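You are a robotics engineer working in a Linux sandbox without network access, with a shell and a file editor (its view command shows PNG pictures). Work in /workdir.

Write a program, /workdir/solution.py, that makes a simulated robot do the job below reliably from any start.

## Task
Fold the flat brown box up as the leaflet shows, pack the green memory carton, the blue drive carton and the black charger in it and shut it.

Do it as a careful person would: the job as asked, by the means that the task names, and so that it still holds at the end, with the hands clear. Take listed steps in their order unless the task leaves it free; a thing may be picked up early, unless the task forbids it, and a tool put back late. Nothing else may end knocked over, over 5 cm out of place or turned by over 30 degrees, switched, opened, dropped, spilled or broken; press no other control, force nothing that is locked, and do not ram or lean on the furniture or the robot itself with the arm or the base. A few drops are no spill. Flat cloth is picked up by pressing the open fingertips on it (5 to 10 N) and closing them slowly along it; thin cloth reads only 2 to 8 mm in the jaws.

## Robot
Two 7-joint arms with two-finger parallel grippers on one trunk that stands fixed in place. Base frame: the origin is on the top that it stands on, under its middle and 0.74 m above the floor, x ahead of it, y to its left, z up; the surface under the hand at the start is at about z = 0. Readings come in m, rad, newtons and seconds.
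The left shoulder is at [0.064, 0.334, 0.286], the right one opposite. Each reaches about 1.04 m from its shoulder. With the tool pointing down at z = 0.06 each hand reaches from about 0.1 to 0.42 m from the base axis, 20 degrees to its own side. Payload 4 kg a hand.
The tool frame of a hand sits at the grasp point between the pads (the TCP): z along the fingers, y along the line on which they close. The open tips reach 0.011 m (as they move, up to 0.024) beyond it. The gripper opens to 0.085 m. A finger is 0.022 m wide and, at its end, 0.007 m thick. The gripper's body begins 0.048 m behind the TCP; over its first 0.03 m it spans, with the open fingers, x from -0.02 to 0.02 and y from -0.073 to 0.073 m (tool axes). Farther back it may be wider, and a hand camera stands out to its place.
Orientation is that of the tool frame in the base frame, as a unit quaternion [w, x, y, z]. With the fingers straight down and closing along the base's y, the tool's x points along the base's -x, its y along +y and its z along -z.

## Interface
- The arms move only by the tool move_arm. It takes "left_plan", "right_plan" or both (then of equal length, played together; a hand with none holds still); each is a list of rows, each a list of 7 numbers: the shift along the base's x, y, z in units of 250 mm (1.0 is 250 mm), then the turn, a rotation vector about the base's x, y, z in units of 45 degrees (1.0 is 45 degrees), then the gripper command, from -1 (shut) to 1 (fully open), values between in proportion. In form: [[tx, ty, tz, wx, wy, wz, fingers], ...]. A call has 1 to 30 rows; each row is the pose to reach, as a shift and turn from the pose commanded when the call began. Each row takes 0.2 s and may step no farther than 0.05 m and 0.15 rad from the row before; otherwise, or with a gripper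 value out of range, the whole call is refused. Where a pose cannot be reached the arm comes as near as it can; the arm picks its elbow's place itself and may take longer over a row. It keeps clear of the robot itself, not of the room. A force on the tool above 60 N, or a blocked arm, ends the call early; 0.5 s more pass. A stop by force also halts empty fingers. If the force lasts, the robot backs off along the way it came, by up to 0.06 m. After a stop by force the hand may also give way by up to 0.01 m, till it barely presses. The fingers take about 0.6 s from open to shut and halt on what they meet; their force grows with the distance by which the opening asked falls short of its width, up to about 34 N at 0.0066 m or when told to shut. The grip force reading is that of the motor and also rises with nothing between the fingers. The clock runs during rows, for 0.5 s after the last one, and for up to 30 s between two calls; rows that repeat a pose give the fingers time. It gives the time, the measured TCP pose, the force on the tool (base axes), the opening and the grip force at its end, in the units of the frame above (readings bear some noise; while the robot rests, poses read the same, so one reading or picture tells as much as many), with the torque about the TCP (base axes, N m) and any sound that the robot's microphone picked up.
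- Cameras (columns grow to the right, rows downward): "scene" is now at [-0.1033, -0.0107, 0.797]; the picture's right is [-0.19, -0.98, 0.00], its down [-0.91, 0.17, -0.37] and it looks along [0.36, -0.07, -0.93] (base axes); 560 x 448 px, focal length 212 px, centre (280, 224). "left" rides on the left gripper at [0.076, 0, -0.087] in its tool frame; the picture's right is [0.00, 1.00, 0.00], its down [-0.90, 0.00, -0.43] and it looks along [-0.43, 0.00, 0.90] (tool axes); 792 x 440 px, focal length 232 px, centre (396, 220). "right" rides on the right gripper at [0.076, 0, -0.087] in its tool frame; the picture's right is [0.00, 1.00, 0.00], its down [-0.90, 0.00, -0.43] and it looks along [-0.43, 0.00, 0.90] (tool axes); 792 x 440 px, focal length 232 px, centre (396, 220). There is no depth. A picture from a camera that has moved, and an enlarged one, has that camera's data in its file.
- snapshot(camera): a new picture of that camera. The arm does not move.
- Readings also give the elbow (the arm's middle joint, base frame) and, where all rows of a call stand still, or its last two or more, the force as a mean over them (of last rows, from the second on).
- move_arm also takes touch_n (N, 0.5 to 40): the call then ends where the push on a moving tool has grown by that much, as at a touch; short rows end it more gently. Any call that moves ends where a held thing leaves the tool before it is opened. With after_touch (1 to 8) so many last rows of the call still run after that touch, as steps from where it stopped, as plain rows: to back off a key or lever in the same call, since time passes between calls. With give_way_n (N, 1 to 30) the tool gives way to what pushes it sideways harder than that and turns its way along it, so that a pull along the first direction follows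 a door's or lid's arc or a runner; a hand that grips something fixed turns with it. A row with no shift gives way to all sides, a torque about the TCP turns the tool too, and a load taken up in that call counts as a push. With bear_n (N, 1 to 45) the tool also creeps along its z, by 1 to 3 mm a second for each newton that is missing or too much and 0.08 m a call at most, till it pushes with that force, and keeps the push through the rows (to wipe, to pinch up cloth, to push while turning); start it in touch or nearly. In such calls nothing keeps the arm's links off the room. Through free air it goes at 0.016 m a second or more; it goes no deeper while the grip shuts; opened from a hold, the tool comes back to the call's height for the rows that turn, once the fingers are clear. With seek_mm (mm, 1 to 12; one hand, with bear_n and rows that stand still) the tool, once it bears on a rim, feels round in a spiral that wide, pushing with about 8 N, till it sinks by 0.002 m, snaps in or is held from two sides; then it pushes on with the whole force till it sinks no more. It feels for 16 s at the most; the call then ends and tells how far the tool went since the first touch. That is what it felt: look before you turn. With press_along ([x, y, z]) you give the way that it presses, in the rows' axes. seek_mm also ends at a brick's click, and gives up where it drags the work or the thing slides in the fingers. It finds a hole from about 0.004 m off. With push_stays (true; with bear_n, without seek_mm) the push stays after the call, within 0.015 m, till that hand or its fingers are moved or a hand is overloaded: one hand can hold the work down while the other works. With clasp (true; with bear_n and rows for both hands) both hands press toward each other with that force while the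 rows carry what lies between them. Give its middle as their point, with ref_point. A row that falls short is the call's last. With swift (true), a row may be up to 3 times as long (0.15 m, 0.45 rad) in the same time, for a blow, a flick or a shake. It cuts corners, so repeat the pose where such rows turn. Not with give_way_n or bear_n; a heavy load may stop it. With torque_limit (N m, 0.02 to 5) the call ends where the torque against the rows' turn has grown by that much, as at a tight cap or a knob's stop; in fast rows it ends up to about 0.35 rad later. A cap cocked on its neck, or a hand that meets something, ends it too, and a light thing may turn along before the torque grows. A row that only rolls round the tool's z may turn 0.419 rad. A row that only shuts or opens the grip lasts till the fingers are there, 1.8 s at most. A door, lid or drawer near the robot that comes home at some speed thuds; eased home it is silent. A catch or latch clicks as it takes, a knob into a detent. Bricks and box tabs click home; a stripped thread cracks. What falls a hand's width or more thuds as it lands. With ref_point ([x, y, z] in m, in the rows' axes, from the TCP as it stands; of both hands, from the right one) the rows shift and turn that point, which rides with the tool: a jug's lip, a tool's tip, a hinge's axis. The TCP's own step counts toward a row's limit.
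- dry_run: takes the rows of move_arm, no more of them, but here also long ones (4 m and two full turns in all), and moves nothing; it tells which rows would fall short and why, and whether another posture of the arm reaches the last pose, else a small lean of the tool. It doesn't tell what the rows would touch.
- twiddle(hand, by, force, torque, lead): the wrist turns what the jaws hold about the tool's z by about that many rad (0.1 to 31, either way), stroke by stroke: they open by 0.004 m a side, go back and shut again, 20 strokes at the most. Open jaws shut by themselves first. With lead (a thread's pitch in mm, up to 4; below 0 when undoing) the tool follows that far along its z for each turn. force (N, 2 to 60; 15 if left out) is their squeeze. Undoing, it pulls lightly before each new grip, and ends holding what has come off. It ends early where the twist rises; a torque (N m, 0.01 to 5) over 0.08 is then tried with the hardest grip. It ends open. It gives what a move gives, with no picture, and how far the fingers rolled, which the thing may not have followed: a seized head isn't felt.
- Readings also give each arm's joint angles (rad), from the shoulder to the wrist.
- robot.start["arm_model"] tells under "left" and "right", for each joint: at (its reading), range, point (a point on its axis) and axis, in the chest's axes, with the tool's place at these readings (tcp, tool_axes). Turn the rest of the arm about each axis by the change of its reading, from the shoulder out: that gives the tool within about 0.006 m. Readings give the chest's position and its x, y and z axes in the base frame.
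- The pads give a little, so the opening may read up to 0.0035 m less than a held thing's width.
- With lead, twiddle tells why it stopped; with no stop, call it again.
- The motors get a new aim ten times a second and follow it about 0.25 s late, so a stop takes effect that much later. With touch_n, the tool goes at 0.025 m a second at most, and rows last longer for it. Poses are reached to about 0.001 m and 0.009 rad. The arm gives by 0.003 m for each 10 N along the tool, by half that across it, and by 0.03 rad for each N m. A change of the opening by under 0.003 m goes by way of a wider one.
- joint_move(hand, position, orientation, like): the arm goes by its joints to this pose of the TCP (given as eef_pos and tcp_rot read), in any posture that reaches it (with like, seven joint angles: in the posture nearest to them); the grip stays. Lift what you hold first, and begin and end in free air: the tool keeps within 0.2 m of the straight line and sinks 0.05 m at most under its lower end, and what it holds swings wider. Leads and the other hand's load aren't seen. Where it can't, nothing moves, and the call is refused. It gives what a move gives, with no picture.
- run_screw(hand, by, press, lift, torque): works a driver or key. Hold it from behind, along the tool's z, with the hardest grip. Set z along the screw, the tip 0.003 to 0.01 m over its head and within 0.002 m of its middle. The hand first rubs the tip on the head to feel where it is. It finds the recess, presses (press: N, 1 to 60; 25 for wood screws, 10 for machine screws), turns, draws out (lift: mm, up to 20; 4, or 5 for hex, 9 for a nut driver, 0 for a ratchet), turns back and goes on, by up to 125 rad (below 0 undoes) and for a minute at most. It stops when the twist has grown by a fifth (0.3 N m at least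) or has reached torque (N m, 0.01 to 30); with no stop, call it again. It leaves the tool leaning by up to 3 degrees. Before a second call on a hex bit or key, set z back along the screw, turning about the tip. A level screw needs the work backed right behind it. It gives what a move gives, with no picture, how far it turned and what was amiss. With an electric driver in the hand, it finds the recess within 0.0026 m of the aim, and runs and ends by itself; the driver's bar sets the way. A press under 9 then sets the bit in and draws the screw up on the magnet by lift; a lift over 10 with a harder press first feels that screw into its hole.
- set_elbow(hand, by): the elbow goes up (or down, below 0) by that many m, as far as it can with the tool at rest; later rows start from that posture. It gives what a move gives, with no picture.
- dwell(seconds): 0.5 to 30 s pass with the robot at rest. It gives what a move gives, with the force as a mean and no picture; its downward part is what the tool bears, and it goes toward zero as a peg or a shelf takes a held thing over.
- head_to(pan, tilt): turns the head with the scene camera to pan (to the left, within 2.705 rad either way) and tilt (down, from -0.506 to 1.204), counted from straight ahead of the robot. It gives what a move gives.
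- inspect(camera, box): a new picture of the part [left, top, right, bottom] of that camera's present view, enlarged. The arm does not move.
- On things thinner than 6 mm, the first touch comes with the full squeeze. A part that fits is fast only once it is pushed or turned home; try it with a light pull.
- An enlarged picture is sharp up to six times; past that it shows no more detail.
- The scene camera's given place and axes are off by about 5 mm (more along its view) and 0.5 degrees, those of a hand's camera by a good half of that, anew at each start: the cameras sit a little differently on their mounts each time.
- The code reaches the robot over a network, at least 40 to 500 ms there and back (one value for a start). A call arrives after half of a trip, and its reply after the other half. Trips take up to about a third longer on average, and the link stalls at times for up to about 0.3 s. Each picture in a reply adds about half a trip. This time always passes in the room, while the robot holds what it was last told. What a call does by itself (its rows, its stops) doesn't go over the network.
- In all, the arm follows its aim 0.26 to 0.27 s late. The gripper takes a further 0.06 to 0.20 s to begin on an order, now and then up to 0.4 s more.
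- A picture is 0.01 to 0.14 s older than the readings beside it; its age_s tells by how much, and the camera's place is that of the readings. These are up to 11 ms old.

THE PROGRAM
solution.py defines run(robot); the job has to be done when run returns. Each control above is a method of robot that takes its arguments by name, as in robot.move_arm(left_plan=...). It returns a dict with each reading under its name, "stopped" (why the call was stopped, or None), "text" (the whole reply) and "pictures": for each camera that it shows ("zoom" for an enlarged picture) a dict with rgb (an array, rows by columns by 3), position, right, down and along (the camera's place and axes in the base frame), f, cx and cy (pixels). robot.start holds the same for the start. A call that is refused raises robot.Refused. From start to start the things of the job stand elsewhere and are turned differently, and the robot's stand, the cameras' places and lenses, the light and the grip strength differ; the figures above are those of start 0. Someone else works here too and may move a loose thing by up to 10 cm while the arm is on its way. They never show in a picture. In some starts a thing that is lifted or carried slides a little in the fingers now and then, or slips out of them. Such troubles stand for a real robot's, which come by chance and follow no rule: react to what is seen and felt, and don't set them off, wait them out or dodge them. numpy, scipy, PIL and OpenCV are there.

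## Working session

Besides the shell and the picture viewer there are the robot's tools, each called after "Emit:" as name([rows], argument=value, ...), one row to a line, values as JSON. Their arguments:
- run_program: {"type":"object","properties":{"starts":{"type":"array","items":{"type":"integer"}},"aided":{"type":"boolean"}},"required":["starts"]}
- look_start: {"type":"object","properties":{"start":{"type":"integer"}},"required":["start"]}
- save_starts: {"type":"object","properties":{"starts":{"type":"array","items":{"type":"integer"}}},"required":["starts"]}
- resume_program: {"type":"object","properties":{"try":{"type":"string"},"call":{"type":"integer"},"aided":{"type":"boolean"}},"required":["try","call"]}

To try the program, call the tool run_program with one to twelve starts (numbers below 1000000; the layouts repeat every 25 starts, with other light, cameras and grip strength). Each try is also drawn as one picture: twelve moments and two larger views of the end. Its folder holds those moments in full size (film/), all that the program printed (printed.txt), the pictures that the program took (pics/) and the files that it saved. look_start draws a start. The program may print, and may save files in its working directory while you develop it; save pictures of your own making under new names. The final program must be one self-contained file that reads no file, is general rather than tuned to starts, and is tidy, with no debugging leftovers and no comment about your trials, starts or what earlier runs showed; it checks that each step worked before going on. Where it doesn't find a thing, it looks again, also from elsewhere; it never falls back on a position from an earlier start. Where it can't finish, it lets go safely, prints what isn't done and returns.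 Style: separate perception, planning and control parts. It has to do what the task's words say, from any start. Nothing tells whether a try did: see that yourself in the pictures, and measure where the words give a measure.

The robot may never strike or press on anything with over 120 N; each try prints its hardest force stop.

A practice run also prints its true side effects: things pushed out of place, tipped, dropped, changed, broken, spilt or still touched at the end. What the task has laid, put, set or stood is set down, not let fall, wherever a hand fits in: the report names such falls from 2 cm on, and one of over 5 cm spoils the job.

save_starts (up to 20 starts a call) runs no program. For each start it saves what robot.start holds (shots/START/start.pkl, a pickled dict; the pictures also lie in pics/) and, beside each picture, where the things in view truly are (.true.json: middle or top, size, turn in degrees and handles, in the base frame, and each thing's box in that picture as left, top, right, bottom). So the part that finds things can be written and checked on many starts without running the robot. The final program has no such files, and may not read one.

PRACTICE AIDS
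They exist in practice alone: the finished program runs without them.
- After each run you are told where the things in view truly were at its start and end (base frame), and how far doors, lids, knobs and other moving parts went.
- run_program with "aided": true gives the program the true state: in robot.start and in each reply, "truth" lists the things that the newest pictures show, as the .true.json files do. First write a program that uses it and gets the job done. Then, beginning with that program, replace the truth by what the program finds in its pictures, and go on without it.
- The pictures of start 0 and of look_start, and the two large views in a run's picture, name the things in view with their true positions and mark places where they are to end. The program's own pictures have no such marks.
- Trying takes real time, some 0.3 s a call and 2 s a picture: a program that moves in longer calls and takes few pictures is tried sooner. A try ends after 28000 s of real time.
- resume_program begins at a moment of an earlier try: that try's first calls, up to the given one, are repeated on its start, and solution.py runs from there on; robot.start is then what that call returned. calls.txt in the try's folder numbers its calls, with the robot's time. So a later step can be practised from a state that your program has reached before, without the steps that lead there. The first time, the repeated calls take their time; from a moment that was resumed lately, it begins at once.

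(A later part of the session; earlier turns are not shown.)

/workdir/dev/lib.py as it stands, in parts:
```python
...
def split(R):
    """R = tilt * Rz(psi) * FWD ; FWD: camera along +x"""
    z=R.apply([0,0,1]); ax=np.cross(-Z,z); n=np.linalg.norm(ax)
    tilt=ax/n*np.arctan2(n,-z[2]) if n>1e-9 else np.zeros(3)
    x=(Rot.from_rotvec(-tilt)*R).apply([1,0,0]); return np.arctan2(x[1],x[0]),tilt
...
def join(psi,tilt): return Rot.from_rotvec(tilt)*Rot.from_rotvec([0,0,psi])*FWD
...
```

```bash
cd /workdir; sed -n 520,800p src/5_job.py
```

```text
            if held_up < 0.0085:
                return

    def roll_inner_wall(self):
        """One pad stands the front wall up while the tip of the other rolls the inner wall over."""
        arms, place, gap = self.arms, self.box.place, 0.04
        arms.come_over('right', outer_pad(place, -140, 29, 48, gap), self.safe_height())
        walls = [(-WALL_CREASE - 36 * cos(wall) - 1.5 * sin(wall), 1.5 + 36 * sin(wall) - 1.5 * cos(wall), 48)
                 for wall in (55, 75, 91)]
        roll = [(-110, 29, 48), *walls] + [(-67, z, tilt) for z, tilt in ((36, 30), (36, 15), (36, 5), (30, 3))]
        arms.move('right', *(outer_pad(place, *way, gap) for way in roll), step=0.005, swing=4)
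        self.box = self.box.folded(dict.fromkeys(FRONT + SIDES + [ear_name(side, -1) for side in (-1, 1)], 90))

    def squeeze_front(self):
        """Lead the inner wall round its arc, the fingertip always short of its edge, and squeeze the two walls
        together. Pulling up and rocking lets the tabs slide over the base to their slots."""
        arms, place = self.arms, self.box.place

        def squeezing(z, gap, tilt=0):
            return outer_pad(place, -67, z, tilt, gap).opened(0.0)

        for z, gap in ((26, 0.035), (21, 0.03), (17, 0.025), (15, 0.02), (16, 0.014)):
            arms.move('right', outer_pad(place, -67, z, 0, gap), step=0.006)
        if arms.gap('right') > 0.038:
            raise Trouble('the inner wall has slipped up between the fingers')
        for z, gap in ((18, 0.014), (20, 0.01), (22, 0.01)):
            arms.move('right', squeezing(z, gap), step=0.006)
        for _ in range(5):
            if arms.gap('right') > 0.0099:
                arms.move('right', *(squeezing(22, 0.01, tilt) for tilt in (-7, 5, 0)), swing=3)
        if arms.gap('right') > 0.012:
            raise Trouble('the inner wall did not come up against the front wall')

    def tabs_have_clicked(self):
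        return self.arms.sounds.count('click') >= 2

    def seat_tabs(self):
        """Push down with an eased grip: one pad slides on the front wall, and the other takes the inner wall along."""
        arms = self.arms
        for z in range(18, 0, -2):
            if not self.tabs_have_clicked() and arms.force('right')[2] < 27:
                arms.move('right', outer_pad(self.box.place, -67, z, 0, 0.01).opened(0.006), step=0.003)
        arms.wait(2)
        arms.grip('right', 0.03)
        arms.lift('right', 0.06)

    def press_wall_top(self):
        arms, place = self.arms, self.box.place
        arms.come_over('right', front_jaws(place, RIM_MIDDLE, 66, 0, 0.0), 0.08)
        for z in np.arange(50, 31, -2):
            if arms.force('right')[2] < 31:
                arms.move('right', front_jaws(place, RIM_MIDDLE, z, 0, 0.0), step=0.003)
        arms.lift('right', 0.04)

    def latch_front(self):
        self.raise_front()
        self.hold_base()
        if self.box.angle('front wall') < 82:
            self.bend_inner_wall()
            self.roll_inner_wall()
        else:
            self.arms.come_over('right', outer_pad(self.box.place, -75, 26, 0, 0.04), self.safe_height())
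        self.squeeze_front()
        self.seat_tabs()
        self.press_wall_top()
        self.arms.lift('left', 0.06)
        self.look('front wall')
        if not self.tabs_have_clicked():
            raise Trouble('the tabs did not click home')
        self.require('front wall', 84)
        self.latched = True

    def hold_lid(self, hand, spot, rot, force):
        """Press the lid to the bench; once the back wall is creased, that tips the tray up."""
        self.box = replace(self.box, tipped=True)
        self.hold(hand, tips_on(self.box.place.point(*spot, CARD), rot), force, slack=14)

    def pinch_tray(self, tipped_by):
        arms, jaws = self.arms, tray_pinch(self.box.place, tipped_by, 0.04)
        arms.come_over('right', jaws.backed(0.06), self.safe_height())
        arms.move('right', jaws, step=0.015)
        arms.grip('right', 0.0)

    def release_tray(self):
        self.arms.grip('right', 0.04)
        self.arms.move('right', self.arms.aim['right'].backed(0.055))

    def fold_back_wall(self):
        """With the lid held down, roll the tray up about the back crease. It stays tipped, the lid on the bench."""
        arms = self.arms
        self.fresh_look('back wall')
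        if self.box.tipped and self.box.angle('back wall') > 30:
            return
        if self.box.angle('back wall') < 10:
            self.bring_box(LID_STATION)
        place, tipped_by = self.box.place, self.box.angle('back wall')
        self.hold_lid('left', (-75, 212), attitude(place.axis(0, 1)), 25)
        self.pinch_tray(tipped_by)
        arms.move('right', *(tray_pinch(place, angle, 0.0) for angle in np.linspace(tipped_by, 96, 15)))
        arms.wait(8)
        arms.move('right', *(tray_pinch(place, angle, 0.0) for angle in np.linspace(90, 50, 7)))
        self.release_tray()
        arms.lift('left', 0.06)
        self.box = self.box.folded({'back wall': 43})
        self.look('back wall')
        if not self.box.tipped:
            raise Trouble('the tray has fallen back')
        self.require('back wall', 28)

    def fold_lid_part(self, name):
        """A wing must stand square to pass inside its wall. The flap stays short of that: its spring holds the lid."""
        self.fresh_look(name)
        place = self.box.place
        right, back = place.axis(1, 0), place.axis(0, 1)
        hand, pusher, spot, rot = {
            WINGS[1]: ('right', Pusher(place.point(WING_CREASE, 186), right), (-40, 200), attitude(-back, (back, 10))),
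            WINGS[0]: ('left', Pusher(place.point(-WING_CREASE, 195), -right, camera=-1), (50, 185),
                       attitude(right, (right, 20), (back, -12))),
            'lid flap': ('left', Pusher(place.point(0, FLAP_CREASE), back, -12), (20, 150),
                         attitude(right, (right, 12), (back, -10)))}[name]
        wing_top = 161 if self.box.angle(name) < 60 else 165
        length, force, top, least, most = ((FLAP_LENGTH, 15, 117, 45, 80) if name == 'lid flap'
                                           else (WING_LENGTH, 13, wing_top, 88, 110))
        if self.box.angle(name) < least:
            self.hold_lid(OTHER[hand], spot, rot, 35)
            self.fold_panel(hand, pusher, name, length, force, top, seconds=6)
        self.require(name, least, most)

    def stand_tray(self):
        self.fresh_look('back wall')
        if self.box.tipped:
            tipped_by = self.box.angle('back wall')
            self.pinch_tray(tipped_by)
            self.arms.move('right', *(tray_pinch(self.box.place, angle, 0.0) for angle in np.linspace(tipped_by, 0, 9)))
            self.release_tray()
            self.box = replace(self.box, tipped=False)
            self.look('back wall', 'lid')
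        if self.box.tipped:
            raise Trouble('the tray has tipped up again')

    def shut_lid(self):
        """The left hand swings the lid over; the right holds the rim, then steers the flap in behind it."""
        arms = self.arms
        self.fresh_look('back wall', 'lid')
        self.bring_box(LID_STATION, slack=30)
        place, wall, lid = self.box.place, self.box.angle('back wall'), self.box.angle('lid')
        right, back = place.axis(1, 0), place.axis(0, 1)
        guide, upright = Pusher(place.point(5, 0), -back, 12), max(lid, 33)
        if lid < 25:
            self.hold('right', tips_on(place.point(10, -68, RIM_HEIGHT), attitude(right, (right, 17), (back, -25))), 15)
        arms.come_over('left', behind_lid(place, wall, lid).shifted(0.025 * back), self.safe_height())
        arms.move('left', behind_lid(place, wall, lid), step=0.008)
        arms.move('left', *(behind_lid(place, angle, lid) for angle in np.linspace(wall, 90, 14)),
                  *(behind_lid(place, 90, angle) for angle in np.linspace(lid, upright, 8)))
        if lid < 25:
            arms.move('right', arms.aim['right'].raised(0.02), arms.aim['right'].raised(0.02).shifted(-0.06 * back))
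            arms.take_bearings('right')
        arms.travel(right=[guide.at(125, 90, 12), guide.at(105, 54, 12)])
        halfway = max(upright, 50)
        arms.move('left', *(behind_lid(place, 90, angle) for angle in np.linspace(upright, halfway, 4)))
        lowering = [behind_lid(place, 90, angle, 62) for angle in np.linspace(halfway, 75, 11)]
        if arms.move('left', *lowering, step=0.005, touch_n=25):
            raise Trouble('something holds the lid up')
        for out, angle in ((80, 75), (74, 75), (68, 74), (62, 73), (57, 73), (53, 73), (53, 76), (53, 80), (53, 84)):
            arms.play({'right': straight_path(arms.aim['right'], [guide.at(out, 54, 12)], 0.003, 8),
                       'left': [behind_lid(place, 90, angle, 62)]})
        arms.move('right', guide.at(80, 58, 12), guide.at(120, 100, 12), step=0.01)
        arms.move('left', *(behind_lid(place, 90, angle, 62) for angle in (88, 92, 96)), step=0.002)
        arms.wait(8)
        arms.move('left', arms.aim['left'].raised(0.02), step=0.004)
        self.box = self.box.folded({'back wall': 90, 'lid': 90, 'lid flap': 87})
        self.look('back wall', 'lid')
        self.require('back wall', 84)
        self.require('lid', 84)


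def run(robot):
    Job(robot).run()
```

```bash
cd /workdir; python3 - <<'E'
L=[l.split() for l in open('runs/076_start409/calls.txt')]
prev=0
out=[]
for l in L:
    t=float(l[1]); out.append(f"{l[0]}:{l[3][:4]}+{t-prev:.1f}{' '+' '.join(l[4:]) if len(l)>4 else ''}"); prev=t
print(' '.join(out[150:260]))
print(L[150],L[200],L[230])
E
ls runs/076_start409/pics | grep png | tr '\n' ' '; ls runs/076_start409/film
```

```text
151:dwel+5.9 152:move+3.0 153:move+1.4 154:move+1.4 155:move+4.2 156:insp+0.5 157:snap+0.6 158:snap+0.6 159:move+5.1 160:move+2.5 161:move+1.1 162:insp+0.4 163:snap+0.6 164:move+4.6 165:move+5.0 166:dwel+6.0 167:move+2.9 168:move+1.5 169:move+1.4 170:move+3.8 171:insp+0.4 172:snap+0.6 173:snap+0.7 174:move+4.1 175:insp+0.4 176:snap+0.6 177:move+3.7 178:move+1.5 179:move+4.8 180:move+2.0 181:move+1.3 182:move+4.0 183:insp+0.4 184:snap+0.6 185:snap+0.7 186:move+4.8 187:move+2.3 188:move+1.2 189:insp+0.4 190:snap+0.7 191:move+4.7 192:move+1.6 193:move+2.0 194:dwel+1.5 195:move+4.9 196:dwel+2.9 197:move+2.6 198:move+3.8 199:move+1.8 200:move+2.8 201:move+1.6 202:move+5.4 203:dwel+6.9 204:move+2.6 205:move+1.6 206:move+1.4 207:move+1.5 208:move+4.2 209:join+4.1 210:insp+0.4 211:snap+0.6 212:snap+0.7 213:move+5.2 214:move+2.3 215:move+1.2 216:insp+0.4 217:snap+0.7 218:move+2.6 219:move+2.1 220:move+5.4 221:dwel+5.0 222:move+3.4 223:move+2.6 224:move+7.0 225:move+1.1 226:move+1.7 227:move+1.7 228:move+1.7 229:move+2.0 230:move+1.7 231:move+1.7 232:move+1.1 233:move+1.2 234:move+3.5 235:move+1.3 236:move+1.2 237:move+1.2 238:dwel+2.9 239:move+1.8 240:move+1.3 241:move+1.6 242:move+2.2 243:move+1.1 244:move+1.1 245:move+1.2 246:move+1.2 247:move+1.1 248:move+1.2 249:move+1.2 250:move+1.2 251:move+1.4 252:move+3.9 253:insp+0.5 254:snap+0.6 255:snap+0.6 256:move+3.9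 257:insp+0.4 258:snap+0.7 259:move+3.7 260:move+1.6
['151', '345.7', 's', 'dwell'] ['201', '457.7', 's', 'move_arm'] ['231', '536.6', 's', 'move_arm']
000_left.png 000_right.png 000_scene.png 004_scene.png 005_zoom.png 006_left.png 007_right.png 010_left.png 014_right.png 018_right.png 030_zoom.png 031_left.png 032_right.png 035_right.png 047_zoom.png 048_left.png 049_right.png 052_left.png 064_zoom.png 065_left.png 066_right.png 069_right.png 080_zoom.png 081_left.png 083_right.png 085_zoom.png 086_left.png 087_right.png 096_zoom.png 097_left.png 098_right.png 103_zoom.png 104_left.png 118_zoom.png 119_left.png 121_right.png 125_zoom.png 126_right.png 140_zoom.png 141_left.png 142_right.png 147_zoom.png 148_left.png 157_zoom.png 158_left.png 159_right.png 164_zoom.png 165_left.png 174_zoom.png 175_left.png 176_right.png 181_zoom.png 182_right.png 191_zoom.png 192_left.png 193_right.png 198_zoom.png 199_right.png 208_zoom.png 209_left.png 210_right.png 212_zoom.png 213_right.png 221_zoom.png 222_left.png 223_right.png 227_zoom.png 228_right.png 251_zoom.png 252_left.png 253_right.png 257_zoom.png 258_right.png 297_zoom.png 298_left.png 299_right.png 301_zoom.png 302_left.png 309_zoom.png 310_left.png 311_right.png 316_zoom.png 317_right.png 329_zoom.png 330_left.png 331_right.png 335_zoom.png 336_right.png 352_zoom.png 353_left.png 354_right.png 358_zoom.png 359_left.png 371_zoom.png 372_left.png 373_right.png 378_zoom.png 379_left.png 390_zoom.png 391_left.png 392_right.png 402_zoom.png 403_left.png 404_right.png 406_right.png 416_zoom.png 417_left.png 418_right.png 420_right.png 429_zoom.png 430_left.png 431_right.png 434_right.png 444_zoom.png 445_left.png 446_right.png 450_zoom.png 451_left.png 474_zoom.png 475_left.png 476_right.png 00_0s.png
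01_39s.png
02_77s.png
03_103s.png
04_149s.png
05_216s.png
06_310s.png
07_432s.png
08_596s.png
09_701s.png
10_824s.png
11_975s.png
```

View /workdir/runs/076_start409/film.png

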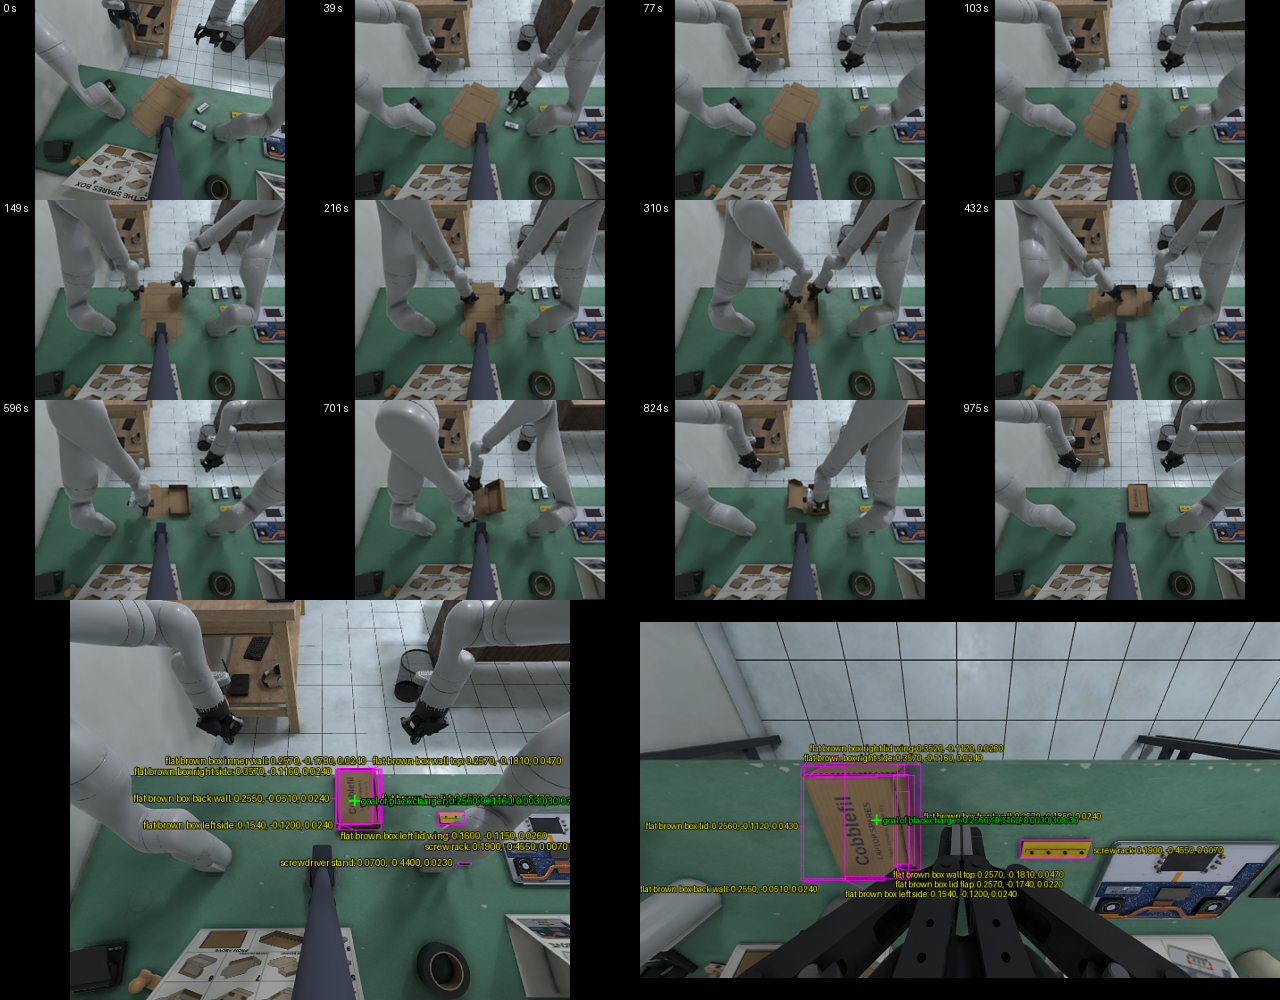

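Emit:
run_program(starts=[401,403,404,406,408,410,411,413,415,417,419,420])

```text
start 401: the program ran to its end; ended at 935 s after 419 calls; force stops 0; side effects: none; picture: runs/077_start401/film.png
truly, at the start (base frame, m): flat brown box middle [0.088, 0.159, 0.002], turned -88.0 degrees; green memory carton middle [0.188, 0.557, 0.009], turned 48.0 degrees; flat brown box inside top [0.089, 0.159, 0.003], turned -88.0 degrees; blue drive carton middle [0.221, 0.392, 0.009], turned -35.0 degrees; black charger middle [0.221, -0.043, 0.012], turned -50.0 degrees; duct tape middle [0.53, 0.61, 0.024], turned -90.0 degrees; leaflet middle [0.527, 0.172, 0.133], turned -89.0 degrees; flat brown box right lid wing middle [0.268, 0.052, 0.002], turned to 0.0 degrees (shut 90.0, open 0.0); flat brown box lid flap middle [0.34, 0.169, 0.002], turned to 0.0 degrees (shut 90.0, open 0.0); small screwdriver middle [0.231, 0.739, 0.076], turned -90.0 degrees; flat brown box lid middle [0.261, 0.166, 0.002], turned to -0.0 degrees (shut 90.0, open 0.0); flat brown box right back ear middle [0.181, 0.039, 0.002], turned to 0.0 degrees (shut 90.0, open 0.0); flat brown box back wall middle [0.177, 0.163, 0.002], turned to -0.0 degrees (shut 90.0, open 0.0); screwdriver stand middle [0.23, 0.74, 0.023], turned -90.0 degrees; flat brown box left lid wing middle [0.259, 0.28, 0.002], turned to 0.0 degrees (shut 90.0, open 0.0); rubber stamp middle [0.56, -0.15, 0.039], turned -110.0 degrees
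truly, at the end (base frame, m): flat brown box middle [0.252, 0.122, 0.002], turned 179.0 degrees; flat brown box inside top [0.252, 0.12, 0.003], turned 179.0 degrees; flat brown box wall top middle [0.253, 0.185, 0.047], turned to 88.4 degrees (shut 90.0, open 0.0); hole punch lever middle [0.52, -0.292, 0.058], turned to -0.0 degrees (shut 0.0, open 16.0); leaflet middle [0.527, 0.172, 0.133], turned -89.0 degrees; flat brown box front wall middle [0.253, 0.189, 0.024], turned to 89.3 degrees (shut 90.0, open 0.0); flat brown box lid flap middle [0.253, 0.177, 0.028], turned to 86.6 degrees (shut 90.0, open 0.0); flat brown box inner wall middle [0.253, 0.182, 0.025], turned to 90.7 degrees (shut 90.0, open 0.0); flat brown box left lid wing middle [0.348, 0.116, 0.03], turned to 91.4 degrees (shut 90.0, open 0.0); flat brown box left side middle [0.353, 0.12, 0.024], turned to 89.9 degrees (shut 90.0, open 0.0); flat brown box lid middle [0.252, 0.115, 0.046], turned to 92.9 degrees (shut 90.0, open 0.0); hole punch middle [0.53, -0.29, 0.019], turned -82.0 degrees; rubber stamp middle [0.56, -0.15, 0.039], turned -110.0 degrees; flat brown box back wall middle [0.251, 0.054, 0.024], turned to 87.2 degrees (shut 90.0, open 0.0); flat brown box right lid wing middle [0.155, 0.119, 0.03], turned to 93.0 degrees (shut 90.0, open 0.0); flat brown box right side middle [0.15, 0.123, 0.024], turned to 89.5 degrees (shut 90.0, open 0.0)
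truly, parts that move: flat brown box right lid wing turns from 90 (shut) to 0 (open) degrees: 0 at the start, 0 to 157.6 on the way, 93 at the end; flat brown box lid flap turns from 90 (shut) to 0 (open) degrees: 0 at the start, 0 to 116.7 on the way, 86.6 at the end; flat brown box lid turns from 90 (shut) to 0 (open) degrees: -0 at the start, -0.4 to 92.9 on the way, 92.9 at the end; flat brown box right back ear turns from 90 (shut) to 0 (open) degrees: 0 at the start, -2.8 to 153 on the way, 89.3 at the end; flat brown box back wall turns from 90 (shut) to 0 (open) degrees: -0 at the start, -0.2 to 90.6 on the way, 87.2 at the end; flat brown box left lid wing turns from 90 (shut) to 0 (open) degrees: 0 at the start, 0 to 155.1 on the way, 91.4 at the end; hole punch lever turns from 0 (shut) to 16 (open) degrees: -0 at the start, -0 to -0 on the way, -0 at the end; flat brown box left back ear turns from 90 (shut) to 0 (open) degrees: 0 at the start, -0.1 to 149.2 on the way, 89.4 at the end
pack the blue drive carton: a move was stopped: stopped in row 12 (right hand): the held thing left the tool; the commanded pose is now the measured one
The box is folded, packed and shut.

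start 403: the program ran to its end; ended at 951 s after 439 calls; force stops 0; side effects: none; picture: runs/077_start403/film.png
truly, at the start (base frame, m): flat brown box middle [0.271, -0.031, 0.002], turned 80.0 degrees; green memory carton middle [0.016, -0.199, 0.009], turned -125.0 degrees; flat brown box inside top [0.269, -0.03, 0.003], turned 80.0 degrees; blue drive carton middle [0.168, -0.406, 0.009], turned -4.0 degrees; black charger middle [0.204, 0.31, 0.012], turned 174.0 degrees; flat brown box right front ear middle [0.383, 0.075, 0.002], turned to -0.0 degrees (shut 90.0, open 0.0); flat brown box inner wall middle [0.409, -0.055, 0.002], turned to -0.0 degrees (shut 90.0, open 0.0); flat brown box wall top middle [0.384, -0.051, 0.002], turned to -0.0 degrees (shut 90.0, open 0.0); flat brown box front wall middle [0.359, -0.046, 0.002], turned to -0.0 degrees (shut 90.0, open 0.0); flat brown box right side middle [0.293, 0.091, 0.002], turned to 0.0 degrees (shut 90.0, open 0.0); flat brown box left front ear middle [0.339, -0.169, 0.002], turned to -0.0 degrees (shut 90.0, open 0.0); flat brown box right back ear middle [0.205, 0.107, 0.002], turned to 0.0 degrees (shut 90.0, open 0.0); flat brown box back wall middle [0.183, -0.015, 0.002], turned to -0.0 degrees (shut 90.0, open 0.0); flat brown box left side middle [0.249, -0.153, 0.002], turned to 0.0 degrees (shut 90.0, open 0.0); small screwdriver middle [0.12, -0.589, 0.076], turned 90.0 degrees; flat brown box right lid wing middle [0.117, 0.112, 0.002], turned to 0.0 degrees (shut 90.0, open 0.0)
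truly, at the end (base frame, m): flat brown box middle [0.256, -0.115, 0.002], turned 1.0 degrees; flat brown box inside top [0.256, -0.114, 0.003], turned 1.0 degrees; flat brown box wall top middle [0.257, -0.179, 0.046], turned to 91.4 degrees (shut 90.0, open 0.0); flat brown box front wall middle [0.257, -0.182, 0.024], turned to 89.4 degrees (shut 90.0, open 0.0); flat brown box lid flap middle [0.257, -0.171, 0.027], turned to 86.1 degrees (shut 90.0, open 0.0); flat brown box inner wall middle [0.257, -0.175, 0.024], turned to 87.7 degrees (shut 90.0, open 0.0); flat brown box right lid wing middle [0.353, -0.11, 0.029], turned to 92.2 degrees (shut 90.0, open 0.0); flat brown box right side middle [0.358, -0.114, 0.024], turned to 90.0 degrees (shut 90.0, open 0.0); flat brown box lid middle [0.256, -0.108, 0.046], turned to 93.4 degrees (shut 90.0, open 0.0); flat brown box right back ear middle [0.332, -0.051, 0.024], turned to 89.4 degrees (shut 90.0, open 0.0); flat brown box back wall middle [0.256, -0.048, 0.024], turned to 87.2 degrees (shut 90.0, open 0.0); flat brown box left lid wing middle [0.16, -0.112, 0.029], turned to 93.4 degrees (shut 90.0, open 0.0); flat brown box left side middle [0.155, -0.116, 0.024], turned to 89.5 degrees (shut 90.0, open 0.0); screw rack middle [0.24, -0.605, 0.007], turned 90.0 degrees; small screwdriver middle [0.12, -0.589, 0.076], turned 90.0 degrees; screwdriver stand middle [0.12, -0.59, 0.023], turned 90.0 degrees
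truly, parts that move: flat brown box right front ear turns from 90 (shut) to 0 (open) degrees: -0 at the start, -2.4 to 152.3 on the way, 89.6 at the end; flat brown box inner wall turns from 90 (shut) to 0 (open) degrees: -0 at the start, -6 to 108.7 on the way, 87.7 at the end; flat brown box wall top turns from 90 (shut) to 0 (open) degrees: -0 at the start, -0 to 98.7 on the way, 91.4 at the end; flat brown box front wall turns from 90 (shut) to 0 (open) degrees: -0 at the start, -0 to 91.8 on the way, 89.4 at the end; flat brown box right side turns from 90 (shut) to 0 (open) degrees: 0 at the start, 0 to 135.5 on the way, 90 at the end; flat brown box left front ear turns from 90 (shut) to 0 (open) degrees: -0 at the start, -7.2 to 147.6 on the way, 89.6 at the end; flat brown box right back ear turns from 90 (shut) to 0 (open) degrees: 0 at the start, -2.4 to 150.7 on the way, 89.4 at the end; flat brown box back wall turns from 90 (shut) to 0 (open) degrees: -0 at the start, -0.4 to 90.6 on the way, 87.2 at the end
clear the bench: the fingers did not get a square grip on the blue drive carton
The box is folded, packed and shut.

start 404: the program ran to its end; ended at 850 s after 438 calls; force stops 0; side effects: none; picture: runs/077_start404/film.png
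truly, at the start (base frame, m): flat brown box middle [0.233, -0.025, 0.002], turned 65.0 degrees; green memory carton middle [0.158, -0.255, 0.009], turned 99.0 degrees; flat brown box inside top [0.231, -0.024, 0.003], turned 65.0 degrees; blue drive carton middle [0.012, -0.2, 0.009], turned -10.0 degrees; black charger middle [0.285, 0.199, 0.012], turned 32.0 degrees; flat brown box right front ear middle [0.369, 0.048, 0.002], turned to -0.0 degrees (shut 90.0, open 0.0); flat brown box inner wall middle [0.36, -0.085, 0.002], turned to 0.0 degrees (shut 90.0, open 0.0); flat brown box wall top middle [0.337, -0.074, 0.002], turned to -0.0 degrees (shut 90.0, open 0.0); flat brown box right side middle [0.286, 0.087, 0.002], turned to 0.0 degrees (shut 90.0, open 0.0); flat brown box left front ear middle [0.263, -0.176, 0.002], turned to -0.0 degrees (shut 90.0, open 0.0); flat brown box front wall middle [0.313, -0.063, 0.002], turned to -0.0 degrees (shut 90.0, open 0.0); flat brown box right back ear middle [0.206, 0.125, 0.002], turned to 0.0 degrees (shut 90.0, open 0.0); flat brown box left side middle [0.18, -0.137, 0.002], turned to 0.0 degrees (shut 90.0, open 0.0)
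truly, at the end (base frame, m): flat brown box middle [0.251, -0.123, 0.002], turned 0.0 degrees; flat brown box inside top [0.251, -0.121, 0.003], turned 0.0 degrees; flat brown box wall top middle [0.251, -0.186, 0.047], turned to 90.0 degrees (shut 90.0, open 0.0); flat brown box front wall middle [0.251, -0.19, 0.024], turned to 89.3 degrees (shut 90.0, open 0.0); flat brown box lid flap middle [0.251, -0.178, 0.029], turned to 86.8 degrees (shut 90.0, open 0.0); flat brown box inner wall middle [0.251, -0.182, 0.024], turned to 89.1 degrees (shut 90.0, open 0.0); flat brown box right lid wing middle [0.347, -0.118, 0.03], turned to 93.2 degrees (shut 90.0, open 0.0); flat brown box right side middle [0.353, -0.123, 0.024], turned to 89.9 degrees (shut 90.0, open 0.0); flat brown box lid middle [0.251, -0.116, 0.047], turned to 92.6 degrees (shut 90.0, open 0.0); flat brown box back wall middle [0.251, -0.055, 0.024], turned to 87.2 degrees (shut 90.0, open 0.0); flat brown box left lid wing middle [0.154, -0.118, 0.03], turned to 91.4 degrees (shut 90.0, open 0.0); flat brown box left side middle [0.149, -0.123, 0.024], turned to 89.5 degrees (shut 90.0, open 0.0); screw rack middle [0.24, -0.605, 0.007], turned 90.0 degrees; small screwdriver middle [0.12, -0.589, 0.076], turned 90.0 degrees; screwdriver stand middle [0.12, -0.59, 0.023], turned 90.0 degrees
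truly, parts that move: flat brown box right front ear turns from 90 (shut) to 0 (open) degrees: -0 at the start, -3.7 to 148.7 on the way, 89.6 at the end; flat brown box inner wall turns from 90 (shut) to 0 (open) degrees: 0 at the start, -5.6 to 108.1 on the way, 89.1 at the end; flat brown box wall top turns from 90 (shut) to 0 (open) degrees: -0 at the start, -0 to 99.1 on the way, 90 at the end; flat brown box right side turns from 90 (shut) to 0 (open) degrees: 0 at the start, 0 to 136.2 on the way, 89.9 at the end; flat brown box left front ear turns from 90 (shut) to 0 (open) degrees: -0 at the start, -5 to 144.7 on the way, 89.6 at the end; flat brown box front wall turns from 90 (shut) to 0 (open) degrees: -0 at the start, -0.1 to 91 on the way, 89.3 at the end; flat brown box right back ear turns from 90 (shut) to 0 (open) degrees: 0 at the start, -3.7 to 151.9 on the way, 89.4 at the end; flat brown box left side turns from 90 (shut) to 0 (open) degrees: 0 at the start, 0 to 136.8 on the way, 89.5 at the end
pack the green memory carton: the fingers did not get a square grip on the green memory carton
The box is folded, packed and shut.

start 406: the program ran to its end; ended at 806 s after 423 calls; force stops 0; side effects: none; picture: runs/077_start406/film.png
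truly, at the start (base frame, m): flat brown box middle [0.219, -0.014, 0.002], turned 76.0 degrees; green memory carton middle [0.204, -0.4, 0.009], turned 138.0 degrees; flat brown box inside top [0.218, -0.013, 0.003], turned 76.0 degrees; blue drive carton middle [0.184, -0.249, 0.009], turned -77.0 degrees; black charger middle [0.228, 0.185, 0.012], turned 45.0 degrees; bracket screw middle [0.24, -0.557, 0.014], turned 90.0 degrees; bracket screw middle [0.24, -0.589, 0.014], turned 90.0 degrees; screw rack middle [0.24, -0.605, 0.007], turned 90.0 degrees; flat brown box inner wall middle [0.356, -0.048, 0.002], turned to 0.0 degrees (shut 90.0, open 0.0); flat brown box wall top middle [0.331, -0.042, 0.002], turned to -0.0 degrees (shut 90.0, open 0.0); flat brown box front wall middle [0.306, -0.036, 0.002], turned to -0.0 degrees (shut 90.0, open 0.0); small screwdriver middle [0.12, -0.589, 0.076], turned 90.0 degrees; flat brown box right front ear middle [0.338, 0.084, 0.002], turned to -0.0 degrees (shut 90.0, open 0.0); flat brown box left front ear middle [0.278, -0.157, 0.002], turned to -0.0 degrees (shut 90.0, open 0.0); flat brown box right side middle [0.25, 0.107, 0.002], turned to 0.0 degrees (shut 90.0, open 0.0); screwdriver stand middle [0.12, -0.59, 0.023], turned 90.0 degrees
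truly, at the end (base frame, m): flat brown box middle [0.254, -0.118, 0.002], turned 1.0 degrees; flat brown box inside top [0.254, -0.116, 0.003], turned 1.0 degrees; flat brown box wall top middle [0.255, -0.181, 0.047], turned to 88.8 degrees (shut 90.0, open 0.0); flat brown box front wall middle [0.255, -0.185, 0.024], turned to 89.3 degrees (shut 90.0, open 0.0); flat brown box inner wall middle [0.255, -0.177, 0.025], turned to 90.3 degrees (shut 90.0, open 0.0); flat brown box lid flap middle [0.255, -0.174, 0.022], turned to 86.1 degrees (shut 90.0, open 0.0); flat brown box right side middle [0.356, -0.117, 0.024], turned to 89.9 degrees (shut 90.0, open 0.0); flat brown box right lid wing middle [0.351, -0.113, 0.026], turned to 91.5 degrees (shut 90.0, open 0.0); flat brown box lid middle [0.254, -0.112, 0.043], turned to 93.9 degrees (shut 90.0, open 0.0); flat brown box back wall middle [0.253, -0.051, 0.024], turned to 89.2 degrees (shut 90.0, open 0.0); flat brown box left lid wing middle [0.158, -0.115, 0.026], turned to 94.3 degrees (shut 90.0, open 0.0); flat brown box left side middle [0.152, -0.119, 0.024], turned to 89.5 degrees (shut 90.0, open 0.0); screw rack middle [0.24, -0.605, 0.007], turned 90.0 degrees; small screwdriver middle [0.12, -0.589, 0.076], turned 90.0 degrees; screwdriver stand middle [0.12, -0.59, 0.023], turned 90.0 degrees
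truly, parts that move: flat brown box inner wall turns from 90 (shut) to 0 (open) degrees: 0 at the start, -6.4 to 110.4 on the way, 90.3 at the end; flat brown box wall top turns from 90 (shut) to 0 (open) degrees: -0 at the start, -0 to 99 on the way, 88.8 at the end; flat brown box front wall turns from 90 (shut) to 0 (open) degrees: -0 at the start, -0.1 to 91.5 on the way, 89.3 at the end; flat brown box right front ear turns from 90 (shut) to 0 (open) degrees: -0 at the start, -2.5 to 147.2 on the way, 89.6 at the end; flat brown box left front ear turns from 90 (shut) to 0 (open) degrees: -0 at the start, -2.4 to 146.5 on the way, 89.6 at the end; flat brown box right side turns from 90 (shut) to 0 (open) degrees: 0 at the start, 0 to 135.6 on the way, 89.9 at the end; flat brown box left side turns from 90 (shut) to 0 (open) degrees: 0 at the start, 0 to 135.6 on the way, 89.5 at the end; flat brown box right back ear turns from 90 (shut) to 0 (open) degrees: 0 at the start, -2.5 to 151 on the way, 89.5 at the end
The box is folded, packed and shut.

start 408: the program ran to its end; ended at 935 s after 470 calls; force stops 0; side effects: none; picture: runs/077_start408/film.png
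truly, at the start (base frame, m): flat brown box middle [0.146, -0.141, 0.002], turned -87.0 degrees; green memory carton middle [0.13, 0.224, 0.009], turned -96.0 degrees; flat brown box inside top [0.148, -0.141, 0.003], turned -87.0 degrees; blue drive carton middle [0.181, 0.129, 0.009], turned 79.0 degrees; black charger middle [0.203, -0.407, 0.012], turned 162.0 degrees; hole punch lever middle [0.52, -0.592, 0.058], turned to -0.0 degrees (shut 0.0, open 16.0); hole punch middle [0.53, -0.59, 0.019], turned -82.0 degrees; flat brown box left lid wing middle [0.317, -0.019, 0.002], turned to 0.0 degrees (shut 90.0, open 0.0); leaflet middle [0.529, -0.175, 0.133], turned -91.0 degrees; flat brown box lid flap middle [0.399, -0.129, 0.002], turned to 0.0 degrees (shut 90.0, open 0.0); rubber stamp middle [0.56, -0.45, 0.039], turned -110.0 degrees; flat brown box lid middle [0.319, -0.133, 0.002], turned to -0.0 degrees (shut 90.0, open 0.0); flat brown box left back ear middle [0.229, -0.013, 0.002], turned to 0.0 degrees (shut 90.0, open 0.0); flat brown box back wall middle [0.236, -0.137, 0.002], turned to -0.0 degrees (shut 90.0, open 0.0); flat brown box left side middle [0.141, -0.017, 0.002], turned to 0.0 degrees (shut 90.0, open 0.0); flat brown box right lid wing middle [0.327, -0.246, 0.002], turned to 0.0 degrees (shut 90.0, open 0.0)
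truly, at the end (base frame, m): flat brown box inside top [0.248, 0.119, 0.003], turned 179.0 degrees; flat brown box wall top middle [0.249, 0.184, 0.047], turned to 88.5 degrees (shut 90.0, open 0.0); leaflet middle [0.529, -0.175, 0.133], turned -91.0 degrees; flat brown box front wall middle [0.249, 0.187, 0.024], turned to 89.3 degrees (shut 90.0, open 0.0); flat brown box inner wall middle [0.249, 0.18, 0.025], turned to 90.6 degrees (shut 90.0, open 0.0); flat brown box lid flap middle [0.249, 0.176, 0.026], turned to 85.6 degrees (shut 90.0, open 0.0); small screwdriver middle [0.231, 0.439, 0.076], turned -90.0 degrees; flat brown box left side middle [0.35, 0.12, 0.024], turned to 90.1 degrees (shut 90.0, open 0.0); flat brown box left lid wing middle [0.345, 0.115, 0.028], turned to 92.1 degrees (shut 90.0, open 0.0); duct tape middle [0.53, 0.31, 0.024], turned -90.0 degrees; flat brown box lid middle [0.248, 0.113, 0.045], turned to 93.9 degrees (shut 90.0, open 0.0); screwdriver stand middle [0.23, 0.44, 0.023], turned -90.0 degrees; flat brown box back wall middle [0.248, 0.053, 0.024], turned to 87.3 degrees (shut 90.0, open 0.0); flat brown box right lid wing middle [0.152, 0.117, 0.028], turned to 92.9 degrees (shut 90.0, open 0.0); flat brown box right side middle [0.147, 0.121, 0.024], turned to 89.6 degrees (shut 90.0, open 0.0); rubber stamp middle [0.56, -0.45, 0.039], turned -110.0 degrees
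truly, parts that move: hole punch lever turns from 0 (shut) to 16 (open) degrees: -0 at the start, -0 to -0 on the way, -0 at the end; flat brown box left lid wing turns from 90 (shut) to 0 (open) degrees: 0 at the start, 0 to 156.8 on the way, 92.1 at the end; flat brown box lid flap turns from 90 (shut) to 0 (open) degrees: 0 at the start, 0 to 115.5 on the way, 85.6 at the end; flat brown box lid turns from 90 (shut) to 0 (open) degrees: -0 at the start, -0.2 to 93.9 on the way, 93.9 at the end; flat brown box left back ear turns from 90 (shut) to 0 (open) degrees: 0 at the start, -5.4 to 152 on the way, 89.4 at the end; flat brown box back wall turns from 90 (shut) to 0 (open) degrees: -0 at the start, -0.3 to 90.6 on the way, 87.3 at the end; flat brown box left side turns from 90 (shut) to 0 (open) degrees: 0 at the start, 0 to 137 on the way, 90.1 at the end; flat brown box right lid wing turns from 90 (shut) to 0 (open) degrees: 0 at the start, -0.2 to 157.7 on the way, 92.9 at the end
fold up the left side: the left side stands at 19 degrees
The box is folded, packed and shut.

start 410: the program ran to its end; ended at 1010 s after 517 calls; force stops 0; side effects: none; picture: runs/077_start410/film.png
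truly, at the start (base frame, m): flat brown box middle [0.187, -0.035, 0.002], turned 119.0 degrees; green memory carton middle [0.323, -0.254, 0.009], turned -123.0 degrees; flat brown box inside top [0.186, -0.036, 0.003], turned 119.0 degrees; blue drive carton middle [0.181, -0.281, 0.009], turned 126.0 degrees; black charger middle [0.18, 0.222, 0.012], turned -168.0 degrees; flat brown box inner wall middle [0.31, 0.032, 0.002], turned to 0.0 degrees (shut 90.0, open 0.0); flat brown box wall top middle [0.288, 0.02, 0.002], turned to -0.0 degrees (shut 90.0, open 0.0); flat brown box front wall middle [0.265, 0.008, 0.002], turned to -0.0 degrees (shut 90.0, open 0.0); flat brown box left front ear middle [0.327, -0.1, 0.002], turned to -0.0 degrees (shut 90.0, open 0.0); flat brown box left side middle [0.247, -0.144, 0.002], turned to 0.0 degrees (shut 90.0, open 0.0); flat brown box right front ear middle [0.208, 0.118, 0.002], turned to -0.0 degrees (shut 90.0, open 0.0); flat brown box right side middle [0.127, 0.073, 0.002], turned to 0.0 degrees (shut 90.0, open 0.0); flat brown box back wall middle [0.109, -0.078, 0.002], turned to -0.0 degrees (shut 90.0, open 0.0); flat brown box left back ear middle [0.169, -0.187, 0.002], turned to 0.0 degrees (shut 90.0, open 0.0); bracket screw middle [0.24, -0.557, 0.014], turned 90.0 degrees; bracket screw middle [0.24, -0.589, 0.014], turned 90.0 degrees
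truly, at the end (base frame, m): flat brown box middle [0.255, -0.123, 0.002], turned 1.0 degrees; flat brown box inside top [0.255, -0.121, 0.003], turned 1.0 degrees; flat brown box wall top middle [0.257, -0.186, 0.046], turned to 92.6 degrees (shut 90.0, open 0.0); flat brown box front wall middle [0.257, -0.19, 0.024], turned to 89.4 degrees (shut 90.0, open 0.0); flat brown box lid flap middle [0.257, -0.178, 0.027], turned to 86.3 degrees (shut 90.0, open 0.0); flat brown box inner wall middle [0.257, -0.183, 0.024], turned to 86.5 degrees (shut 90.0, open 0.0); flat brown box right lid wing middle [0.351, -0.116, 0.029], turned to 93.7 degrees (shut 90.0, open 0.0); flat brown box right side middle [0.357, -0.12, 0.024], turned to 89.8 degrees (shut 90.0, open 0.0); flat brown box lid middle [0.255, -0.116, 0.046], turned to 93.2 degrees (shut 90.0, open 0.0); flat brown box back wall middle [0.253, -0.055, 0.024], turned to 87.2 degrees (shut 90.0, open 0.0); flat brown box left lid wing middle [0.159, -0.121, 0.029], turned to 91.8 degrees (shut 90.0, open 0.0); flat brown box left side middle [0.154, -0.125, 0.024], turned to 89.5 degrees (shut 90.0, open 0.0); screw rack middle [0.24, -0.605, 0.007], turned 90.0 degrees; small screwdriver middle [0.12, -0.589, 0.076], turned 90.0 degrees; screwdriver stand middle [0.12, -0.59, 0.023], turned 90.0 degrees
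truly, parts that move: flat brown box inner wall turns from 90 (shut) to 0 (open) degrees: 0 at the start, -6.4 to 108.5 on the way, 86.5 at the end; flat brown box wall top turns from 90 (shut) to 0 (open) degrees: -0 at the start, -0 to 98.8 on the way, 92.6 at the end; flat brown box front wall turns from 90 (shut) to 0 (open) degrees: -0 at the start, -0.1 to 91.6 on the way, 89.4 at the end; flat brown box left front ear turns from 90 (shut) to 0 (open) degrees: -0 at the start, -2.2 to 145.5 on the way, 89.6 at the end; flat brown box left side turns from 90 (shut) to 0 (open) degrees: 0 at the start, 0 to 135.4 on the way, 89.5 at the end; flat brown box right front ear turns from 90 (shut) to 0 (open) degrees: -0 at the start, -5.4 to 147.1 on the way, 89.6 at the end; flat brown box right side turns from 90 (shut) to 0 (open) degrees: 0 at the start, 0 to 137 on the way, 89.8 at the end; flat brown box back wall turns from 90 (shut) to 0 (open) degrees: -0 at the start, -0.3 to 90.6 on the way, 87.2 at the end
raise the front wall: the edge of the card did not go into the jaws
fold the right lid wing: the right lid wing stands at 87 degrees
pack the black charger: a move was stopped: stopped in row 7 (right hand): the held thing left the tool; the commanded pose is now the measured one
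pack the black charger: the fingers did not get a square grip on the black charger
pack the black charger: the black charger does not lie as it did
pack the black charger: the fingers did not get a square grip on the black charger
The box is folded, packed and shut.

start 411: the program ran to its end; ended at 895 s after 449 calls; force stops 0; side effects: none; picture: runs/077_start411/film.png
truly, at the start (base frame, m): flat brown box middle [0.129, -0.001, 0.002], turned -89.0 degrees; green memory carton middle [0.195, 0.257, 0.009], turned 5.0 degrees; flat brown box inside top [0.13, -0.001, 0.003], turned -89.0 degrees; blue drive carton middle [0.322, 0.243, 0.009], turned 108.0 degrees; black charger middle [0.229, -0.298, 0.012], turned -104.0 degrees; leaflet middle [0.531, -0.038, 0.133], turned -89.0 degrees; flat brown box lid flap middle [0.382, 0.001, 0.002], turned to 0.0 degrees (shut 90.0, open 0.0); duct tape middle [0.53, 0.41, 0.024], turned -90.0 degrees; flat brown box right lid wing middle [0.306, -0.114, 0.002], turned to 0.0 degrees (shut 90.0, open 0.0); flat brown box lid middle [0.302, 0.0, 0.002], turned to -0.0 degrees (shut 90.0, open 0.0); flat brown box left lid wing middle [0.304, 0.114, 0.002], turned to 0.0 degrees (shut 90.0, open 0.0); flat brown box right back ear middle [0.219, -0.125, 0.002], turned to 0.0 degrees (shut 90.0, open 0.0); flat brown box back wall middle [0.218, -0.001, 0.002], turned to -0.0 degrees (shut 90.0, open 0.0); rubber stamp middle [0.56, -0.35, 0.039], turned -110.0 degrees; flat brown box left back ear middle [0.216, 0.123, 0.002], turned to 0.0 degrees (shut 90.0, open 0.0); flat brown box right side middle [0.13, -0.126, 0.002], turned to 0.0 degrees (shut 90.0, open 0.0)
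truly, at the end (base frame, m): flat brown box middle [0.254, 0.114, 0.002], turned 180.0 degrees; flat brown box inside top [0.254, 0.112, 0.003], turned 180.0 degrees; flat brown box wall top middle [0.255, 0.178, 0.047], turned to 87.8 degrees (shut 90.0, open 0.0); flat brown box front wall middle [0.255, 0.181, 0.024], turned to 89.3 degrees (shut 90.0, open 0.0); flat brown box inner wall middle [0.255, 0.174, 0.025], turned to 91.3 degrees (shut 90.0, open 0.0); flat brown box left side middle [0.356, 0.113, 0.024], turned to 90.1 degrees (shut 90.0, open 0.0); flat brown box left lid wing middle [0.351, 0.109, 0.026], turned to 89.3 degrees (shut 90.0, open 0.0); flat brown box lid middle [0.254, 0.108, 0.043], turned to 94.1 degrees (shut 90.0, open 0.0); rubber stamp middle [0.56, -0.35, 0.039], turned -110.0 degrees; duct tape middle [0.53, 0.41, 0.024], turned -90.0 degrees; flat brown box back wall middle [0.254, 0.047, 0.024], turned to 89.0 degrees (shut 90.0, open 0.0); leaflet middle [0.531, -0.038, 0.133], turned -89.0 degrees; hole punch lever middle [0.52, -0.492, 0.058], turned to -0.0 degrees (shut 0.0, open 16.0); small screwdriver middle [0.231, 0.539, 0.076], turned -90.0 degrees; flat brown box right lid wing middle [0.158, 0.111, 0.026], turned to 92.4 degrees (shut 90.0, open 0.0); flat brown box right side middle [0.153, 0.115, 0.024], turned to 89.6 degrees (shut 90.0, open 0.0)
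truly, parts that move: flat brown box lid flap turns from 90 (shut) to 0 (open) degrees: 0 at the start, 0 to 109.5 on the way, 85.8 at the end; flat brown box right lid wing turns from 90 (shut) to 0 (open) degrees: 0 at the start, 0 to 156.7 on the way, 92.4 at the end; flat brown box lid turns from 90 (shut) to 0 (open) degrees: -0 at the start, -0.2 to 94.1 on the way, 94.1 at the end; flat brown box left lid wing turns from 90 (shut) to 0 (open) degrees: 0 at the start, 0 to 151.9 on the way, 89.3 at the end; flat brown box right back ear turns from 90 (shut) to 0 (open) degrees: 0 at the start, -3.3 to 150.9 on the way, 89.5 at the end; flat brown box back wall turns from 90 (shut) to 0 (open) degrees: -0 at the start, -0.1 to 90.6 on the way, 89 at the end; flat brown box left back ear turns from 90 (shut) to 0 (open) degrees: 0 at the start, 0 to 152.8 on the way, 89.5 at the end; flat brown box right side turns from 90 (shut) to 0 (open) degrees: 0 at the start, 0 to 136 on the way, 89.6 at the end
The box is folded, packed and shut.

start 413: the program ran to its end; ended at 843 s after 427 calls; force stops 0; side effects: none; picture: runs/077_start413/film.png
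truly, at the start (base frame, m): flat brown box middle [0.218, 0.1, 0.002], turned 119.0 degrees; green memory carton middle [0.207, -0.195, 0.009], turned -79.0 degrees; flat brown box inside top [0.216, 0.1, 0.003], turned 119.0 degrees; blue drive carton middle [0.007, -0.196, 0.009], turned 171.0 degrees; black charger middle [0.209, 0.35, 0.012], turned 156.0 degrees; flat brown box left front ear middle [0.359, 0.037, 0.002], turned to -0.0 degrees (shut 90.0, open 0.0); flat brown box left side middle [0.279, -0.008, 0.002], turned to 0.0 degrees (shut 90.0, open 0.0); flat brown box left back ear middle [0.201, -0.051, 0.002], turned to 0.0 degrees (shut 90.0, open 0.0); flat brown box wall top middle [0.319, 0.157, 0.002], turned to -0.0 degrees (shut 90.0, open 0.0); flat brown box front wall middle [0.296, 0.144, 0.002], turned to -0.0 degrees (shut 90.0, open 0.0); flat brown box inner wall middle [0.341, 0.169, 0.002], turned to -0.0 degrees (shut 90.0, open 0.0); flat brown box right front ear middle [0.238, 0.253, 0.002], turned to -0.0 degrees (shut 90.0, open 0.0); flat brown box left lid wing middle [0.12, -0.085, 0.002], turned to 0.0 degrees (shut 90.0, open 0.0); flat brown box back wall middle [0.14, 0.057, 0.002], turned to -0.0 degrees (shut 90.0, open 0.0)
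truly, at the end (base frame, m): flat brown box inside top [0.256, -0.116, 0.003], turned 1.0 degrees; flat brown box wall top middle [0.257, -0.182, 0.047], turned to 88.2 degrees (shut 90.0, open 0.0); flat brown box front wall middle [0.257, -0.185, 0.024], turned to 89.3 degrees (shut 90.0, open 0.0); flat brown box inner wall middle [0.257, -0.178, 0.025], turned to 90.9 degrees (shut 90.0, open 0.0); flat brown box lid flap middle [0.257, -0.173, 0.025], turned to 85.4 degrees (shut 90.0, open 0.0); flat brown box right side middle [0.358, -0.116, 0.024], turned to 90.0 degrees (shut 90.0, open 0.0); flat brown box right lid wing middle [0.353, -0.112, 0.028], turned to 89.5 degrees (shut 90.0, open 0.0); flat brown box lid middle [0.256, -0.111, 0.045], turned to 94.1 degrees (shut 90.0, open 0.0); flat brown box right back ear middle [0.331, -0.053, 0.024], turned to 89.4 degrees (shut 90.0, open 0.0); flat brown box back wall middle [0.255, -0.05, 0.024], turned to 87.3 degrees (shut 90.0, open 0.0); flat brown box left lid wing middle [0.16, -0.115, 0.028], turned to 93.6 degrees (shut 90.0, open 0.0); flat brown box left side middle [0.154, -0.12, 0.024], turned to 89.5 degrees (shut 90.0, open 0.0); screw rack middle [0.19, -0.455, 0.007], turned 90.0 degrees; screwdriver stand middle [0.07, -0.44, 0.023], turned 90.0 degrees
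truly, parts that move: flat brown box left front ear turns from 90 (shut) to 0 (open) degrees: -0 at the start, -6.3 to 147 on the way, 89.6 at the end; flat brown box left side turns from 90 (shut) to 0 (open) degrees: 0 at the start, 0 to 137.5 on the way, 89.5 at the end; flat brown box left back ear turns from 90 (shut) to 0 (open) degrees: 0 at the start, -6.3 to 148.2 on the way, 89.4 at the end; flat brown box wall top turns from 90 (shut) to 0 (open) degrees: -0 at the start, -0 to 98.5 on the way, 88.2 at the end; flat brown box front wall turns from 90 (shut) to 0 (open) degrees: -0 at the start, -0.1 to 90.9 on the way, 89.3 at the end; flat brown box inner wall turns from 90 (shut) to 0 (open) degrees: -0 at the start, -6.2 to 108.3 on the way, 90.9 at the end; flat brown box right front ear turns from 90 (shut) to 0 (open) degrees: -0 at the start, -5.4 to 147.2 on the way, 89.6 at the end; flat brown box left lid wing turns from 90 (shut) to 0 (open) degrees: 0 at the start, 0 to 158.9 on the way, 93.6 at the end
The box is folded, packed and shut.

start 415: the program ran to its end; ended at 1014 s after 471 calls; force stops 0; side effects: none; picture: runs/077_start415/film.png
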